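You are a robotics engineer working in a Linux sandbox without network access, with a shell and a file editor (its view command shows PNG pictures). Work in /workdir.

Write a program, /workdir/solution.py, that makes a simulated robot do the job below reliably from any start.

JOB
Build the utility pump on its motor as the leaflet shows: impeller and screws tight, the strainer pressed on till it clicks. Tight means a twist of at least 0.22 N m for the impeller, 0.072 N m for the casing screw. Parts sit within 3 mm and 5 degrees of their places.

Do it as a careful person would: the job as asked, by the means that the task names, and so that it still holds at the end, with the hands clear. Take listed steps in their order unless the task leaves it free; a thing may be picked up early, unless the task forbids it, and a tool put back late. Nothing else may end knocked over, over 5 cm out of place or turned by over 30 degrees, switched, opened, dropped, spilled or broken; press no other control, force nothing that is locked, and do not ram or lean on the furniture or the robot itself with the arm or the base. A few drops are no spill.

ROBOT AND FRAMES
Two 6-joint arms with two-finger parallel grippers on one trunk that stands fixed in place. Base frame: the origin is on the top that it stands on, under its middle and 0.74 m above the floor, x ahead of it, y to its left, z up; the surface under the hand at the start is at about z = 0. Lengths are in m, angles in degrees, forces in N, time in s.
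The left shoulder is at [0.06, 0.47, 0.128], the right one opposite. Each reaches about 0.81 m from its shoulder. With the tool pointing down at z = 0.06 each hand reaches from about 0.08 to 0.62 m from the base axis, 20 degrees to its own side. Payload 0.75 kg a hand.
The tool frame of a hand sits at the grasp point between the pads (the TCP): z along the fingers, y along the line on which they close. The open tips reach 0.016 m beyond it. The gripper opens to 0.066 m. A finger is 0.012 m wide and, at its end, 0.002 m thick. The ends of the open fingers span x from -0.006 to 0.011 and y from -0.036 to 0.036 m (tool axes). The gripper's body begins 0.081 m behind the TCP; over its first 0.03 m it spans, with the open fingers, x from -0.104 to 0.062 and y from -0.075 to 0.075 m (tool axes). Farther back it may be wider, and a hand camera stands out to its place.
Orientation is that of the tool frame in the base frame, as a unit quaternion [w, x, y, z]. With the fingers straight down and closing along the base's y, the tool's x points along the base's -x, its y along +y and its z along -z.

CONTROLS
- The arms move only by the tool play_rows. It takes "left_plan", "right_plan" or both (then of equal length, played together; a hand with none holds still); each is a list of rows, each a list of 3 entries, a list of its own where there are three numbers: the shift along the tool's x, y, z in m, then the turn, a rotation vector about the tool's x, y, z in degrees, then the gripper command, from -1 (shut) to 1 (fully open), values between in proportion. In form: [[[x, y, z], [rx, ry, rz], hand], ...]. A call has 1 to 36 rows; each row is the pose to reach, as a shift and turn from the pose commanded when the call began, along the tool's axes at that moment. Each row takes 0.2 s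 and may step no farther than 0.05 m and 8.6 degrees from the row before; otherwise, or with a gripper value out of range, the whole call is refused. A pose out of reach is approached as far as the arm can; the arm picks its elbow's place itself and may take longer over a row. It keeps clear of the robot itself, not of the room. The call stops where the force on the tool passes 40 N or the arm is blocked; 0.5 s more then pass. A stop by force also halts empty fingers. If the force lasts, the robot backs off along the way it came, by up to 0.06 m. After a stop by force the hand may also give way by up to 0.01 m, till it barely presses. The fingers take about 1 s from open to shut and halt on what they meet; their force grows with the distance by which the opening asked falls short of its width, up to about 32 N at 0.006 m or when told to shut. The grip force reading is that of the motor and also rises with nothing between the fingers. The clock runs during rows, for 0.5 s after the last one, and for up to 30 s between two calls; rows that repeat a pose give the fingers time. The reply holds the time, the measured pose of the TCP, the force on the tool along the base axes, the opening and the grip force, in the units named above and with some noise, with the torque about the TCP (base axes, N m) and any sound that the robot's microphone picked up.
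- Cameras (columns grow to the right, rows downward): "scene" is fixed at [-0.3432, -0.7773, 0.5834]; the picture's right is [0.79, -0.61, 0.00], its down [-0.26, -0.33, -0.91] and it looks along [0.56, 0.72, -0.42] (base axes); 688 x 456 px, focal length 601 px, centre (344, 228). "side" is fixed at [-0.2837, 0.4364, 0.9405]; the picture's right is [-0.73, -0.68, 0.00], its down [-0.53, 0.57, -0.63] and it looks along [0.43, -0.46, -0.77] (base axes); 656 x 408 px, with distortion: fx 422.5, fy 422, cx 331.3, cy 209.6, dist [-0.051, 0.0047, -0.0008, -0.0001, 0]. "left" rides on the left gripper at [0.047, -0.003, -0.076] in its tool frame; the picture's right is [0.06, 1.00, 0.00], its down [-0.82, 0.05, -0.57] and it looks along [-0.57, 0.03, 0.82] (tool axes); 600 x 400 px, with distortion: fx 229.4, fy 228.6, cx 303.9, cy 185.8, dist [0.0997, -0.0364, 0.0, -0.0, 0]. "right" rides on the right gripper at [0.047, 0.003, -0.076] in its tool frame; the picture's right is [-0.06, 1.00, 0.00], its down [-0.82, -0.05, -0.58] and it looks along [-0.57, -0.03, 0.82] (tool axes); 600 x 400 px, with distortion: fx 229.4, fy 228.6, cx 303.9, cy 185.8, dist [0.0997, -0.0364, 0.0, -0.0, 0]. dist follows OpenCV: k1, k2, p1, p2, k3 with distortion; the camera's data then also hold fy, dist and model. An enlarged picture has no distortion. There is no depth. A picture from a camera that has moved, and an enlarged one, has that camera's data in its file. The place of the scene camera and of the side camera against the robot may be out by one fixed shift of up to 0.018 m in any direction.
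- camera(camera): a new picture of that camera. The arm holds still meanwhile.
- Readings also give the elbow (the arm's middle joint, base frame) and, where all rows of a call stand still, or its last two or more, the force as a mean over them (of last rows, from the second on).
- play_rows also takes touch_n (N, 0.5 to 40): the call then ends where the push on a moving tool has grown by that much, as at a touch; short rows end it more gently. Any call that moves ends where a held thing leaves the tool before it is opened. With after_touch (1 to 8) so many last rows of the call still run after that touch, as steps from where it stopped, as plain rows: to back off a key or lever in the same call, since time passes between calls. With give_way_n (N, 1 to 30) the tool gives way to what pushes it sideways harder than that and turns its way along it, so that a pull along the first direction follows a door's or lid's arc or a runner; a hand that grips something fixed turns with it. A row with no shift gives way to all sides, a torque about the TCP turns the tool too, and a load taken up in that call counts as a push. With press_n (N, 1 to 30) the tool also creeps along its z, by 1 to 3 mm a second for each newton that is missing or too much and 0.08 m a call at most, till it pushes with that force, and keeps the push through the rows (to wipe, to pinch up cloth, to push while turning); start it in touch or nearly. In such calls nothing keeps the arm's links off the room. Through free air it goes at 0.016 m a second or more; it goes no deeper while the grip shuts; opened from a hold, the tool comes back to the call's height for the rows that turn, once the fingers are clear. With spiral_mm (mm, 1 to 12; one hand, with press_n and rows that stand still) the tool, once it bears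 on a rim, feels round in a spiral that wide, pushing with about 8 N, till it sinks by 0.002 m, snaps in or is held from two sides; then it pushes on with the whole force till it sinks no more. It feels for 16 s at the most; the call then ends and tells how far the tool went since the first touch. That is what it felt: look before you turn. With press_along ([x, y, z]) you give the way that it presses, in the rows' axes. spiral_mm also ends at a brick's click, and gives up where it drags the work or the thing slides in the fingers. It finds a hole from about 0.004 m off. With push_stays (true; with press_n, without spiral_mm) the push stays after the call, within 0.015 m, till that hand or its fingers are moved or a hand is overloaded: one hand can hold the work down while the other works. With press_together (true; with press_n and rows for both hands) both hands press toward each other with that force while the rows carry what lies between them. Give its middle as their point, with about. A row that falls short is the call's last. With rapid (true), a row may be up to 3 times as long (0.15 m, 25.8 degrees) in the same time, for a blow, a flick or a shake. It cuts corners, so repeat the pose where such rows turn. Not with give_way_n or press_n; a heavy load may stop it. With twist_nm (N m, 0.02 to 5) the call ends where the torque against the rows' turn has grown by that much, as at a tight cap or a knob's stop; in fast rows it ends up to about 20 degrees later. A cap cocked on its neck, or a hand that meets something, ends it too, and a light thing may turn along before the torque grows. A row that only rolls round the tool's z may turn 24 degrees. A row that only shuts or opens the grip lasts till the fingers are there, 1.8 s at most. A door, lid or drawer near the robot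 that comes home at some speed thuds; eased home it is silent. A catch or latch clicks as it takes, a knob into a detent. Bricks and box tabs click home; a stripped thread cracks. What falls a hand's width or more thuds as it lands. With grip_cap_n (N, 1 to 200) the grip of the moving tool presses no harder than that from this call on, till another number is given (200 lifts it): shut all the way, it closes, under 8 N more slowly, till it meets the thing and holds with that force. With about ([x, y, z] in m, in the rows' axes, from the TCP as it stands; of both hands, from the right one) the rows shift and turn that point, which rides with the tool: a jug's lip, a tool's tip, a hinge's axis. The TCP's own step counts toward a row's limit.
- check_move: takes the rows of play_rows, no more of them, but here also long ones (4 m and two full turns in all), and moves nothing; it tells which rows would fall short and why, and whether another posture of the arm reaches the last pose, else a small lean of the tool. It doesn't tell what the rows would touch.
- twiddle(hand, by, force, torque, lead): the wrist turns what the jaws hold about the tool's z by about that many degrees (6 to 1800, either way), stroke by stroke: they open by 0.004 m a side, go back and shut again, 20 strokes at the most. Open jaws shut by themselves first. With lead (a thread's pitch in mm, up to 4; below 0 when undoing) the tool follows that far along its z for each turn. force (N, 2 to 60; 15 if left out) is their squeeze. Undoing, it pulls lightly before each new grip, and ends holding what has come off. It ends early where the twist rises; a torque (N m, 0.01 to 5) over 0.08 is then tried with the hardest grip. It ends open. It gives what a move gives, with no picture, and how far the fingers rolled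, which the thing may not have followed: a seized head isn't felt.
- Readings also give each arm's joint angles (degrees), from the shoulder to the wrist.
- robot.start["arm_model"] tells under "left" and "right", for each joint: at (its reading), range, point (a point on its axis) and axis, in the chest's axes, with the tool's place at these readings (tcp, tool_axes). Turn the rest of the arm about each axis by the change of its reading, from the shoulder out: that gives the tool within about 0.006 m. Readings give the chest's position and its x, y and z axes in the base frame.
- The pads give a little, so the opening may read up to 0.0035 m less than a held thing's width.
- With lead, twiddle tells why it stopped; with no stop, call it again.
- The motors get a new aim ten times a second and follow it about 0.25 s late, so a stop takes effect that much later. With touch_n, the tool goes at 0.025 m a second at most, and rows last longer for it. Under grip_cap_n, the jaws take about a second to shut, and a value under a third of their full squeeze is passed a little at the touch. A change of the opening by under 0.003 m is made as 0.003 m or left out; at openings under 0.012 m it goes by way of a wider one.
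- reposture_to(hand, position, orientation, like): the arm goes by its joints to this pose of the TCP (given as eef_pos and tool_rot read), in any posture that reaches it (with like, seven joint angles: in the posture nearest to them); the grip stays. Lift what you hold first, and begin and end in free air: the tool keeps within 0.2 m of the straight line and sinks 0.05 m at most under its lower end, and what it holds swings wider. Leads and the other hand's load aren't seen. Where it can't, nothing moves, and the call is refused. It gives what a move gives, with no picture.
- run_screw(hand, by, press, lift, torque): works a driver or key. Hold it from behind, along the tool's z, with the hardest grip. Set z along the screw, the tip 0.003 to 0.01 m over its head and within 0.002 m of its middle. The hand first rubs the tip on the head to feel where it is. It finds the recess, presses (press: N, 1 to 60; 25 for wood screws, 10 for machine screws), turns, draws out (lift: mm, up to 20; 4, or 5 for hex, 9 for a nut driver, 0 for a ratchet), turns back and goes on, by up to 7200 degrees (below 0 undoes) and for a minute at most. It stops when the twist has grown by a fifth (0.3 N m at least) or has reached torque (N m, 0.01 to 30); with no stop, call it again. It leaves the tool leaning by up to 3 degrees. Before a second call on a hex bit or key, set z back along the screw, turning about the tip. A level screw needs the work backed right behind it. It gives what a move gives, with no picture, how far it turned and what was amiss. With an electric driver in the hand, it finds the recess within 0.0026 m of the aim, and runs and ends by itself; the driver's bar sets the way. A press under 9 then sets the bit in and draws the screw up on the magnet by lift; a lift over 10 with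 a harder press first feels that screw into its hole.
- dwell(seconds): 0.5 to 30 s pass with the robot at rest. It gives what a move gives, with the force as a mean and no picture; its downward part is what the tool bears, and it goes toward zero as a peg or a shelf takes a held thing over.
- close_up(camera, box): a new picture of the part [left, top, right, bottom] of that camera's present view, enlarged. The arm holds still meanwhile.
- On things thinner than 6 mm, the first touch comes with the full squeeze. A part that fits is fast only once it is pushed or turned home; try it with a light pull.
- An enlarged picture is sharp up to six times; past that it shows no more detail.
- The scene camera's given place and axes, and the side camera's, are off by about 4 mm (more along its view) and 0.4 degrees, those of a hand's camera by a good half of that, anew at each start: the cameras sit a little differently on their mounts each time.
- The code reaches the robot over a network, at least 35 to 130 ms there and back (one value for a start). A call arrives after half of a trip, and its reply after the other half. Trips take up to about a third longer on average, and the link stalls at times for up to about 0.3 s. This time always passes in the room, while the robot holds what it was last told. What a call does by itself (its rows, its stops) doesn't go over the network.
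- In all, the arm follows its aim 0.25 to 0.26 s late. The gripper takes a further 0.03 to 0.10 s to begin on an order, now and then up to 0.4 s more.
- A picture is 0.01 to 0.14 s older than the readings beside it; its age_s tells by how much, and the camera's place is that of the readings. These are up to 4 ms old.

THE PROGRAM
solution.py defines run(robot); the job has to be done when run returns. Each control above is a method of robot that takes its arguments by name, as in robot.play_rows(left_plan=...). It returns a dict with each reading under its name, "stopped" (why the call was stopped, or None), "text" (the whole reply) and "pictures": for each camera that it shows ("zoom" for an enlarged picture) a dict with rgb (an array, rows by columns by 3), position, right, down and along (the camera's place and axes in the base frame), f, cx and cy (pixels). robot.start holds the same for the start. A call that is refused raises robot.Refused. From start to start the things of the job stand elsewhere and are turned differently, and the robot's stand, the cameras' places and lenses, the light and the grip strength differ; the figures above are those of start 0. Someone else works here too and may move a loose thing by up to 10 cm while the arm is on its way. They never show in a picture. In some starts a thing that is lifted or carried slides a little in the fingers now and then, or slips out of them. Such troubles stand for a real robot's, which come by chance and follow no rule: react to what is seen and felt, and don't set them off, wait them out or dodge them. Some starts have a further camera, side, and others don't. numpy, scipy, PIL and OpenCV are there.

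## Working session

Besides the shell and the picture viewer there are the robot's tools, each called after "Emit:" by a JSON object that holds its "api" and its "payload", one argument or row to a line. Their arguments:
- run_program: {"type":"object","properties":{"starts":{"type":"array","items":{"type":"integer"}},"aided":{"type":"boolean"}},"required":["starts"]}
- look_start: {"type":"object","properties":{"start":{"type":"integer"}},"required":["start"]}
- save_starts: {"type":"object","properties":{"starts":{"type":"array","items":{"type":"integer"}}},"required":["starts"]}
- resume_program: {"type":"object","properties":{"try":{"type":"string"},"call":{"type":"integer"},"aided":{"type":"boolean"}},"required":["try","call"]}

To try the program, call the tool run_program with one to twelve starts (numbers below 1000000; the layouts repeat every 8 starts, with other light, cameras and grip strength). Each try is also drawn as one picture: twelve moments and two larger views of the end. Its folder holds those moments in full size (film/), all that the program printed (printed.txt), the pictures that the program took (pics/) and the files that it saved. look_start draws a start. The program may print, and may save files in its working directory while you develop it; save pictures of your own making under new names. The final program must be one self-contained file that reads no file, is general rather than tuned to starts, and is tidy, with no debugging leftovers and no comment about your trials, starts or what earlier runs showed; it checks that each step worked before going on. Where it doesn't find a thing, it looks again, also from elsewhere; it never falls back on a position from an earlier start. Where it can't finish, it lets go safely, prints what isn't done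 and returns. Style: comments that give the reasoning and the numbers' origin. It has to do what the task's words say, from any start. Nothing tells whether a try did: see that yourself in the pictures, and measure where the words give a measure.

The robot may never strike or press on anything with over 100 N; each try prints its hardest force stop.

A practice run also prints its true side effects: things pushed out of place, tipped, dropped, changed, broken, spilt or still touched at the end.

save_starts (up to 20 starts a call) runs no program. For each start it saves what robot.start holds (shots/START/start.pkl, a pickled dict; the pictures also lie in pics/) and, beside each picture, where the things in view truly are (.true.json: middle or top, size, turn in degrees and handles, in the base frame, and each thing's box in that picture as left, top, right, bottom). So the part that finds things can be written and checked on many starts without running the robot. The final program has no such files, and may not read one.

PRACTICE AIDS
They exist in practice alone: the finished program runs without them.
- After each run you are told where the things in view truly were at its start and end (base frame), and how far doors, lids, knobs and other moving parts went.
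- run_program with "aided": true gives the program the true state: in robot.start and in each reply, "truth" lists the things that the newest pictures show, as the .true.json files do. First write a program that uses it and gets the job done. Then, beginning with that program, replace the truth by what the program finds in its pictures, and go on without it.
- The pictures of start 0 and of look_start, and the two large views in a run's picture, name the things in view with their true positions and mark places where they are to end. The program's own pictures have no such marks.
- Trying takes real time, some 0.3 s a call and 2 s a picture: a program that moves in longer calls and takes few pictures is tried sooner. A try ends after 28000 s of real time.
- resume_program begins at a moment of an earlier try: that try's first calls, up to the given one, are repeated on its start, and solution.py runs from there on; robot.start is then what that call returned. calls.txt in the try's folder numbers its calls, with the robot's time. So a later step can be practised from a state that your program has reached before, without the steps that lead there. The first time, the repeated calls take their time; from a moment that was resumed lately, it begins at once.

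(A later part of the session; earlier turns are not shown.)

```bash
cd /workdir; ls; ls src dev; wc -l src/*.py dev/*.py; grep -v calibration runs/034_start15/log.txt | tail -40; cat solution.py
```

```text
dev
pics
runs
shots
solution.py
src
start0
v
dev:
__pycache__
cal6.pkl
cams10.pkl
dbg.py
exp.py
geo.py
kept.py
mot_places.pkl
obs12.pkl
sess.py
sheet.py
ss.py
t1.py
t10.py
t11.py
t12.py
t13.py
t14.py
t15.py
t16.py
t17.py
t18.py
t19.py
t2.py
t20.py
t3.py
t4.py
t5.py
t6.py
t7.py
t8.py
t9.py
x0.py
x1.py

src:
__pycache__
a_geom.py
a_log.py
b_vision.py
c_arm.py
d_parts.py
e_find.py
f_cell.py
g_hands.py
    81 src/a_geom.py
    35 src/a_log.py
   259 src/b_vision.py
   390 src/c_arm.py
   126 src/d_parts.py
    22 src/e_find.py
   201 src/f_cell.py
    34 src/g_hands.py
    22 dev/dbg.py
   115 dev/exp.py
    81 dev/geo.py
     9 dev/kept.py
    23 dev/sess.py
    12 dev/sheet.py
     7 dev/ss.py
    11 dev/t1.py
    22 dev/t10.py
    17 dev/t11.py
    14 dev/t12.py
    31 dev/t13.py
     5 dev/t14.py
    23 dev/t15.py
    15 dev/t16.py
     8 dev/t17.py
    19 dev/t18.py
    24 dev/t19.py
    30 dev/t2.py
    18 dev/t20.py
    25 dev/t3.py
    31 dev/t4.py
    32 dev/t5.py
    31 dev/t6.py
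    19 dev/t7.py
    47 dev/t8.py
    28 dev/t9.py
    50 dev/x0.py
    60 dev/x1.py
  1977 total
[440 552s]   locate 0.52 191 [1.76 0.61 0.46] [ 0.42 -1.99 13.07]
[440 552s] [  47.76 -285.39    5.46] [-0.03 -0.01  1.  ] 13.065976692024424
[443 556s]   land [0.27 1.4  6.61] 1.76 [ 0.05 -1.65 -0.25  1.19 -0.22  0.4 ]
[444 557s]   land [ 0.23 -0.7  -0.73] 0.39 [ 0.32  0.07 -0.03  1.05 -0.47  0.31]
[445 557s]   locate 0.54 135 [-0.57  0.66 -0.2 ] [-0.17  0.11 -0.09]
[445 557s] [  47.06 -284.88    5.25] [-0.03 -0.01  1.  ] 12.972512536921412
[446 559s]   land [-0.01 -0.09  0.55] 0.27 [ 0.32  0.07 -0.03  1.05 -0.47  0.31]
[448 561s] at grasp [ 0.15  0.23 -0.33] [1.  1.3 4.7]
[449 563s] shut 0.0272 33.3 [0.35 0.29 0.35] [0.04 2.07 5.25]
[450 563s]   locate 0.54 184 [-0.38  0.57  0.23] [0.48 0.14 0.48]
[450 563s] held [-0.94  0.21 54.42] [ 0.5  -0.27] -90.61725592151022
[451 564s] lifted [  1.9    0.51 -15.62] [-0.1  1.2 -7. ]
[452 567s] lifted [  2.72  -0.36 -50.18] [ 0.8  0.2 -5.9]
[453 567s]   locate 0.57 184 [-0.12  0.58  0.21] [ 0.48 -0.04  0.48]
[453 567s] held [-0.95 -0.05 54.44] [ 0.49 -0.09] -90.61991029543881
[454 567s] CHECKPOINT driver call 454
[470 583s] CHECKPOINT driver2 call 470
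import sys; sys.path[:0]=['/workdir/src','/workdir/dev']
from exp import *
def run(robot):
    robot=Spy(robot); c=restore(robot,'029','inall'); L,R=c.arms; a=R
    for x in c.arms: x.note(robot.start)
    D=shift(0.046,-0.286,0.005); c.places[DRIVER]=D; c.places[STAND]=shift(0.046,-0.286,0); out=c.outward(a,D[:3,3])
    c.travel(a,[a.view(D[:3,3]+UP*0.06,0.2,out,10,12)],grip=1)
    seen=c.locate(a,DRIVER.shape,D,0.1,0.02,(0.003,0.003,0.001,1.5,1.5,6),range(0,90,10),middle=0.06); D=seen.place; log(D[:3,3]*1000,D[:3,2],bearing(D[:3,0]))
    h=out+wrap(bearing(D[:3,0])-out,90)
    def grip(D,up):
        T=hand_pose((0,0,0),h); T[:3,:3]=swing(UP,D[:3,2])@T[:3,:3]; T[:3,3]=carry(D,(0,0,0.055+up)); return T
    c.travel(a,[grip(D,0.075)],grip=0.7,without=(DRIVER,STAND))
    a.land(grip(D,0.03),within=0.001)
    seen=c.locate(a,DRIVER.shape,D,0.08,0.006,(0.002,0.002,0.001,1,1,3),middle=0.07); D=seen.place; log(D[:3,3]*1000,D[:3,2],bearing(D[:3,0]))
    a.land(grip(D,0.015),within=0.0007); g=grip(D,0); a.sink_to(g[2,3]); log('at grasp',gap(g,a.tool)[:3]*1000,a.force)
    a.open_to(0,grip_cap_n=200); log('shut',a.opening,a.reply[a.name+'_gripper_force'],gap(g,a.tool)[:3]*1000,a.force)
    held=inverse(a.tool)@D; g=a.tool
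    def see():
        p=a.snap(carry(a.tool@held,(0,0,0.05)),0.07); p.masked[:]=0
        s=c.locate(a,DRIVER.shape,a.tool@held,0,0.004,(0.002,0.002,0.002,2,2,4),picture=p); hh=inverse(a.tool)@s.place; log('held',hh[:3,3]*1000,np.degrees(hh[:2,2]),bearing(hh[:3,0])); return hh
    see()
    a.rise(0.015,0.004); log('lifted',(a.tool-g)[:3,3]@g[:3,:3]*1000,a.force)
    a.sink(-0.035,0.004); log('lifted',(a.tool-g)[:3,3]@g[:3,:3]*1000,a.force)
    held=see(); show(a.snap(carry(a.tool@held,(0,0,0.01)),0.02),[])
    c.loads[a.name]=(DRIVER,held); del c.places[DRIVER]
    save(c,'driver',held=held)
    W=np.array([0.16,-0.1,0.17]); c.travel(a,[at_roll(a,W+UP*0.055,0)])
    c.travel(L,[L.view(W,d,c.outward(L,W),l,17) for d in (0.2,0.24) for l in (40,30)],grip=1)
    for r in (0,45,90,-90,0):
        roll(a,r); tip=carry(a.tool,held[:3,3]); p=L.snap(tip+UP*0.01,0.03); show(p,[(DRIVER.shape,inverse(p.frame)@a.tool@held)],'%d'%r)
    c.travel(L,[hand_pose((0.22,0.3,0.25),0)])
    save(c,'driver2',held=held)
```

```bash
cd /workdir; cat src/a_geom.py src/a_log.py src/b_vision.py
```

```text
import cv2
import numpy as np
from scipy.spatial.transform import Rotation

MM = 0.001
UP = np.array([0.0, 0.0, 1.0])


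# ---------------------------------------------------------------------------------------
# Poses are 4 x 4 matrices, lengths are in m and angles in degrees unless said otherwise.
# ---------------------------------------------------------------------------------------

def pose(rotation=None, position=(0, 0, 0)):
    result = np.eye(4)
    if rotation is not None:
        result[:3, :3] = rotation
    result[:3, 3] = position
    return result


def shift(x=0.0, y=0.0, z=0.0):
    return pose(None, (x, y, z))


def spin(vector):
    """The rotation matrix of a rotation vector in radians."""
    return cv2.Rodrigues(np.asarray(vector, float))[0]


def spin_vector(rotation):
    return Rotation.from_matrix(rotation).as_rotvec()


def turn_z(degrees):
    return pose(spin(UP * np.radians(degrees)))


def inverse(frame):
    return pose(frame[:3, :3].T, -frame[:3, :3].T @ frame[:3, 3])


def carry(frame, points):
    return np.asarray(points) @ frame[:3, :3].T + frame[:3, 3]


def nudge(frame, step):
    """The frame shifted by step[:3] and turned by step[3:] (radians), in its own axes."""
    return frame @ pose(spin(step[3:]), step[:3])


def gap(frame, other):
    """The step with which nudge() takes frame to other."""
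    between = inverse(frame) @ other
    return np.r_[between[:3, 3], spin_vector(between[:3, :3])]


def unit(vector):
    return vector / np.linalg.norm(vector, axis=-1, keepdims=True)


def wrap(degrees, period=360.0):
    return (degrees + period / 2) % period - period / 2


def bearing(vector):
    return float(np.degrees(np.arctan2(vector[1], vector[0])))


def angle_between(a, b):
    return float(np.degrees(np.arctan2(np.linalg.norm(np.cross(a, b)), np.dot(a, b))))


def swing(a, b):
    """The smallest rotation that takes direction a to direction b."""
    axis = np.cross(a, b)
    return spin(axis / max(np.linalg.norm(axis), 1e-12) * np.radians(angle_between(a, b)))


def polar(radius, degrees, z=0.0):
    angle = np.radians(degrees)
    return np.array([radius * np.cos(angle), radius * np.sin(angle), z])
import os, sys, time, pickle, numpy as np, cv2
np.set_printoptions(precision=2, suppress=True, linewidth=220)
STATE = dict(n=0, robot=None, t0=time.time(), pics=0)
def log(*a):
    with open(STATE.get('file', 'log.txt'), 'a') as f: print('[%d %.0fs]' % (STATE['n'], STATE.get('t', 0)), *a, file=f)
def remarks(r):
    return [l for l in r['text'].split('\n') if l and not l.startswith(('left_', 'right_', 'chest', 't:', 'left joints', 'right joints'))]
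class Spy:
    """counts calls"""
    def __init__(s, robot):
        s.r = robot; s.start = robot.start; s.Refused = robot.Refused; s.truth = robot.start.get('truth'); STATE['robot'] = s
    def __getattr__(s, k):
        f = getattr(s.r, k)
        def g(**kw):
            r = f(**kw); STATE['n'] += 1
            if 't' in r: STATE['t'] = r['t']
            if r.get('truth'): s.truth = r['truth']
            if k not in ('close_up', 'camera') and remarks(r) and remarks(r) != ['every row is in reach']: log(k, remarks(r))
            return r
        return g
def keep_picture(arm, picture):
    picture.number = STATE['n']
    os.makedirs('kept', exist_ok=True)
    pickle.dump(dict(hand=arm.name, joints=picture.joints, frame=picture.frame, mount=arm.mount, opening=arm.opening, f=picture.f, centre=picture.centre,
                     values=arm.calibration.values.copy(), png=cv2.imencode('.png', picture.rgb)[1], masked=np.packbits(picture.masked)), open('kept/%04d.pkl' % STATE['n'], 'wb'))
def show(picture, items, tag=''):
    from dbg import draw
    os.makedirs('seen', exist_ok=True)
    im = np.ascontiguousarray(draw(picture, items, flip=True))
    cv2.putText(im, '%s %s' % (getattr(picture, 'number', ''), tag), (5, 18), 0, 0.55, (255, 0, 255), 2)
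    STATE['pics'] += 1
    cv2.imwrite('seen/%04d_%03d.jpg' % (getattr(picture, 'number', 0), STATE['pics']), im[..., ::-1], [1, 90])
def keep_move(arm, piece):
    with open('moves.txt', 'a') as f:
        print(STATE['n'], arm.name, len(piece), *('%.3f' % v for v in np.degrees(np.r_[arm.aim, arm.joints])), '%.4f' % arm.opening, *arm.force, *arm.torque, file=f)
from a_geom import *  # BUILD-DROP
from a_log import log, remarks, keep_picture, keep_move, show  # BUILD-DROP


# ---------------------------------------------------------------------------------------
# Seeing: the outline of a part of known shape is laid over the edges in a picture.
# Edges, unlike colours, stay where they are when the light changes.
# ---------------------------------------------------------------------------------------

class Shape:
    """What a part looks like, in mm in its own frame (z up its axis).

    tubes   (x, y, inner radius, outer radius, bottom, top): solids that hide edges
    boxes   (x0, x1, y0, y1, z0, z1): likewise
    circles (x, y, z, radius) and lines (from, to): edges that show
    sides   (x, y, radius, bottom, top): round walls, whose outline moves with the eye
    """

    def __init__(self, tubes=(), boxes=(), circles=(), lines=(), sides=()):
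        self.tubes = np.reshape(tubes, (-1, 6)) * MM
        self.boxes = np.reshape(boxes, (-1, 3, 2)) * MM
        self.circles = np.reshape(circles, (-1, 4)) * MM
        self.lines = np.reshape(lines, (-1, 2, 3)) * MM
        self.sides = np.reshape(sides, (-1, 5)) * MM

    def __add__(self, other):
        both = Shape()
        for name, rows in vars(self).items():
            setattr(both, name, np.concatenate([rows, getattr(other, name)]))
        return both

    def hides(self, points, eye):
        """Which points are hidden from the eye. Solids shrink by 0.15 mm, or each would
        hide its own edges."""
        slack = 0.15 * MM
        ray = eye - points
        ray[np.abs(ray) < 1e-9] = 1e-9
        hidden = np.zeros(len(points), bool)
        flat = np.sum(ray[:, :2] ** 2, 1)
        for x, y, inner, outer, bottom, top in self.tubes:
            ends = (np.array([[bottom + slack], [top - slack]]) - points[:, 2]) / ray[:, 2]
            first, last = np.maximum(ends.min(0), 0), np.minimum(ends.max(0), 1)
            start = points[:, :2] - (x, y)
            nearest = np.clip(-np.sum(start * ray[:, :2], 1) / flat, first, last)
            out = [np.hypot(*(start + t[:, None] * ray[:, :2]).T) for t in (first, last, nearest)]
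            hidden |= ((first < last) & (out[2] < outer - slack)
                       & (np.maximum(out[0], out[1]) > inner + slack))
        for box in self.boxes:
            ends = ((box + (slack, -slack))[None] - points[:, :, None]) / ray[:, :, None]
            hidden |= np.maximum(ends.min(2).max(1), 0) < np.minimum(ends.max(2).min(1), 1)
        return hidden

    def edges(self, eye, spacing):
        """Points on the edges that the eye sees, with their directions and edge numbers."""
        points, ways = [], []
        for x, y, z, radius in self.circles:
            angle = np.linspace(0, 2 * np.pi, max(12, int(2 * np.pi * radius / spacing)), False)
            cos, sin = np.cos(angle), np.sin(angle)
            points.append(np.c_[x + radius * cos, y + radius * sin, z + 0 * cos])
            ways.append(np.c_[-sin, cos, 0 * cos])
        lines = list(self.lines)
        for x, y, radius, bottom, top in self.sides:
            toward = eye[:2] - (x, y)
            half = np.degrees(np.arccos(min(1, radius / max(np.linalg.norm(toward), 1e-9))))
            for side in (-half, half):
                foot = polar(radius, bearing(toward) + side) + (x, y, 0)
                lines.append((foot + bottom * UP, foot + top * UP))
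        for start, end in lines:
            count = max(1, int(np.linalg.norm(end - start) / spacing))
            points.append(start + np.outer((np.arange(count) + 0.5) / count, end - start))
            ways.append(np.tile(unit(end - start), (count, 1)))
        numbers = np.concatenate([np.full(len(p), i) for i, p in enumerate(points)])
        points, ways = np.concatenate(points), np.concatenate(ways)
        seen = ~self.hides(points, eye)
        return points[seen], ways[seen], numbers[seen]


class Picture:
    """An undistorted picture. `frame` is the camera's pose (x right, y down, z ahead)."""

    def __init__(self, data):
        self.rgb = np.asarray(data["rgb"])
        self.f, self.centre = data["f"], np.array([data["cx"], data["cy"]]) - 0.5
        axes = np.column_stack([data["right"], data["down"], data["along"]])
        self.frame = pose(Rotation.from_matrix(axes).as_matrix(), data["position"])
        self.size = np.array(self.rgb.shape[1::-1])
        self.masked = np.zeros(self.rgb.shape[:2], np.uint8)
        # On a log scale an edge between two blacks counts like one between two whites.
        self.tone = np.log(self.rgb.astype(np.float32) + 20)
        self._slopes = {}

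    def pixel(self, points):
        """Where points given in the camera's frame show."""
        return self.centre + self.f * points[..., :2] / np.maximum(points[..., 2:], 1e-6)

    def ray(self, pixels):
        flat = (np.asarray(pixels, float) - self.centre) / self.f
        return np.concatenate([flat, np.ones_like(flat[..., :1])], -1)

    def shows(self, pixels, border=3):
        inside = np.all((pixels > border) & (pixels < self.size - 1 - border), -1)
        column, row = np.clip(np.rint(pixels), 0, self.size - 1).astype(int).T
        return inside & (self.masked[row, column] == 0)

    def slopes(self, blur):
        """The tone's gradients along columns and rows, and the level that grain gives them."""
        if blur not in self._slopes:
            soft = cv2.GaussianBlur(self.tone, (0, 0), blur)
            along = [cv2.Scharr(soft, -1, *way, scale=1 / 32) for way in ((1, 0), (0, 1))]
            power = np.mean(along[0][::3, ::3] ** 2 + along[1][::3, ::3] ** 2, -1)
            grain = np.sqrt(np.median(np.append(power[self.masked[::3, ::3] == 0], 0)))
            self._slopes[blur] = (*along, float(grain) + 0.001 / blur)
        return self._slopes[blur]

    def edge_field(self, blur):
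        """Per pixel, an edge's direction as a doubled angle, of length 1 where it is clear."""
        dx, dy, grain = self.slopes(blur)
        xx, yy, xy = np.mean(dx * dx, -1), np.mean(dy * dy, -1), np.mean(dx * dy, -1)
        field = np.dstack([xx - yy, 2 * xy]) / (xx + yy + (3 * grain) ** 2)[..., None]
        field[self.masked > 0] = 0
        return field

    def overhead(self, scale, low, high):
        """The bench between two corners as the same eye would see it looking straight down."""
        eye = self.frame[:3, 3]
        columns, rows = ((np.array(high) - low) / scale).astype(int)
        axes = np.diag([1.0, -1.0, -1.0])
        f, cx, cy = eye[2] / scale, (eye[0] - low[0]) / scale, (high[1] - eye[1]) / scale
        own = np.array([[self.f, 0, self.centre[0]], [0, self.f, self.centre[1]], [0, 0, 1]])
        back = own @ self.frame[:3, :3].T @ axes @ np.array([[1, 0, 0.5 - cx], [0, 1, 0.5 - cy], [0, 0, f]])
        flags = cv2.INTER_LINEAR | cv2.WARP_INVERSE_MAP
        rgb = cv2.warpPerspective(self.rgb, back, (columns, rows), flags=flags, borderMode=cv2.BORDER_REPLICATE)
        result = Picture(dict(rgb=rgb, f=f, cx=cx, cy=cy, position=eye, right=axes[0], down=axes[1], along=axes[2]))
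        result.masked = cv2.warpPerspective(self.masked, back, (columns, rows), flags=flags, borderValue=1)
        result.masked[np.tensordot(back[2, :2], np.indices((rows, columns))[::-1], 1) + back[2, 2] <= 0] = 1
        return result

    def colour(self, place, points):
        """The median log colour at points of a frame (given in the camera's), or None."""
        pixels = self.pixel(carry(place, points))
        columns, rows = np.rint(pixels[self.shows(pixels)]).astype(int).T
        return np.median(self.tone[rows, columns], 0) if len(rows) > len(points) / 4 else None

    def outline(self, shape, place, step, screens=(), anywhere=False):
        """The edges of a shape at `place` (in the camera's frame), `step` pixels apart, but
        for those behind screens, which are (shape, place) pairs."""
        distance = max(np.linalg.norm(place[:3, 3]), 0.08)
        points, ways, numbers = shape.edges(inverse(place)[:3, 3], step * distance / self.f)
        here = carry(place, points)
        pixels = self.pixel(here)
        along = self.pixel(here + 1e-5 * ways @ place[:3, :3].T) - pixels
        keep = (here[:, 2] > 0.02) & (anywhere | self.shows(pixels)) & (np.linalg.norm(along, axis=1) > 1e-9)
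        for screen, at in screens:
            keep &= ~screen.hides(carry(inverse(at), here), inverse(at)[:3, 3])
        normals = unit(along[keep])[:, ::-1] * (1, -1)
        return points[keep], pixels[keep], normals, numbers[keep]

    def across(self, pixels, normals, reach, blur):
        """For each outline point, how far along its normal the likeliest edge lies, and
        how clear that is (0 to 1)."""
        dx, dy, grain = self.slopes(blur)
        steps = np.arange(-np.ceil(reach) - 1, np.ceil(reach) + 1.1, 0.5, dtype=np.float32)
        grid = (pixels[:, None] + steps[:, None] * normals[:, None]).astype(np.float32)
        gx, gy = (cv2.remap(d, grid[..., 0], grid[..., 1], cv2.INTER_CUBIC) for d in (dx, dy))
        nx, ny = normals[:, 0, None, None], normals[:, 1, None, None]
        power = np.mean((gx * nx + gy * ny) ** 2, -1)
        skew = np.mean((gx * ny - gy * nx) ** 2, -1)
        clear = (power / (power + 6 * skew + (3 * grain) ** 2))[:, 1:-1]
        before, at, after = (np.sqrt(power[:, i:len(steps) - 2 + i]) for i in range(3))
        merit = ((at >= before) & (at > after)) * clear * at ** 0.3
        best = np.argmax(merit * np.exp(-(steps[1:-1] / reach) ** 2), 1)
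        pick = np.arange(len(pixels)), best
        bend = np.maximum(2 * at[pick] - before[pick] - after[pick], 1e-9)
        offsets = steps[1:-1][best] + np.clip(0.25 * (after[pick] - before[pick]) / bend, -0.5, 0.5)
        return offsets, clear[pick] * (merit[pick] > 0)


class Fit:
    """A shape's place, the share of its outline that lies on edges, and how many points."""

    def __init__(self, place, score, count, weight=None):
        self.place, self.score, self.count, self.weight = place, score, count, weight


def fit(picture, shape, place, spread, reaches=(6, 4, 3, 2, 1.5, 1.5), screens=(), expected=None):
    """Draws a shape's outline onto the nearest edges by Gauss-Newton steps.

    spread: how far the shape may be from the expected place, along and about its own axes
    (m, degrees); it holds what the picture leaves open, such as a ring's turn.
    """
    expected = place if expected is None else expected
    stiffness = np.diag(1 / np.r_[spread[:3], np.radians(spread[3:])] ** 2)
    score, count, weight = 0.0, 0, stiffness
    for reach in reaches:
        points, pixels, normals, _ = picture.outline(shape, place, 3, screens)
        count = len(points)
        if count < 8:
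            return Fit(place, 0.0, count, stiffness)
        offsets, clear = picture.across(pixels, normals, reach, 1.0 if reach < 5 else 1.6)
        targets = np.sum(pixels * normals, 1) + offsets
        for _ in range(3):
            here = carry(place, points)
            misses = targets - np.sum(picture.pixel(here) * normals, 1)
            push = np.c_[normals, -np.sum(normals * here[:, :2], 1) / here[:, 2]]
            push = push * (picture.f / here[:, 2:]) @ place[:3, :3]
            rows = np.c_[push, np.cross(points, push)]
            # Neighbouring points err together, so each counts as good to 1.5 px only.
            trust = clear * np.maximum(0, 1 - (misses / reach) ** 2) ** 2 / max(1.5, reach / 2) ** 2
            weight = rows.T @ (rows * trust[:, None]) + stiffness
            pull = rows.T @ (trust * misses) + stiffness @ gap(place, expected)
            place = nudge(place, np.linalg.solve(weight, pull))
        score = float(np.mean(clear * np.exp(-(misses / 1.0) ** 2)))
    return Fit(place, score, count, weight)


def slide_search(picture, shape, guesses, reach, screens=(), keep=4, blur=1.6):
    """Slides the outline of each guessed place over the picture by up to `reach` (m). Gives
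    the best matches as (share of the outline on edges, the guess, the ray to its origin)."""
    depth = np.linalg.norm(guesses[0][:3, 3])
    span = int(min(reach * picture.f / depth, picture.size.max()) / 2) + 1
    field = cv2.GaussianBlur(picture.edge_field(blur), (0, 0), 1.2)[::2, ::2]
    height, width = field.shape[:2]
    found = []
    for place in guesses:
        _, pixels, normals, _ = picture.outline(shape, place, 3, screens, anywhere=reach > 1)
        if len(pixels) < 8:
            continue
        cells = np.rint(pixels / 2).astype(int)
        low, size = cells.min(0), np.ptp(cells, axis=0) + 1
        stencil = np.zeros((*size[::-1], 2), np.float32)
        np.add.at(stencil, tuple((cells - low).T[::-1]),
                  np.c_[normals[:, 0] ** 2 - normals[:, 1] ** 2, 2 * normals.prod(1)])
        padded = np.pad(field, ((size[1], size[1]), (size[0], size[0]), (0, 0)))
        first = np.maximum(low - span, -size) if reach < 1 else -size
        last = np.minimum(low + span, (width, height)) if reach < 1 else np.array([width, height])
        window = padded[first[1] + size[1]:last[1] + 2 * size[1], first[0] + size[0]:last[0] + 2 * size[0]]
        match = cv2.matchTemplate(window, stencil, cv2.TM_CCORR) / (len(pixels) + 10)
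        for _ in range(2 if len(guesses) > 1 else keep):
            _, value, _, at = cv2.minMaxLoc(match)
            found.append((value, place, picture.ray(picture.pixel(place[:3, 3]) + 2 * (at + first - low))))
            cv2.circle(match, at, 3 if reach < 1 else int(size.min() / 3) + 2, -1.0, -1)
    found.sort(key=lambda entry: -entry[0])
    return found[:keep]


def spot(picture, shape, guess, reach, spread, turns=(0,), scales=(1,), screens=(), level=True):
    """The best fit of a shape within `reach` of a guessed place (all in the camera's frame).

    The guess is tried at several turns about its axis and distances from the eye. With
    `level`, a match that lies to one side stays at the height of the guess.
    """
    guesses = [pose(guess[:3, :3], guess[:3, 3] * scale) @ turn_z(turn) for turn in turns for scale in scales]
    best = Fit(guess, 0.0, 0)
    for _, place, ray in slide_search(picture, shape, guesses, reach, screens, 5, 2.0):
        axis = place[:3, 2] if level else unit(place[:3, 3])
        moved = pose(place[:3, :3], ray * (place[:3, 3] @ axis) / (ray @ axis))
        tried = fit(picture, shape, moved, spread, (10, 7, 5, 3, 2, 1.5, 1.5), screens)
        best = tried if tried.score * min(tried.count, 40) > best.score * min(best.count, 40) else best
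    return best
```

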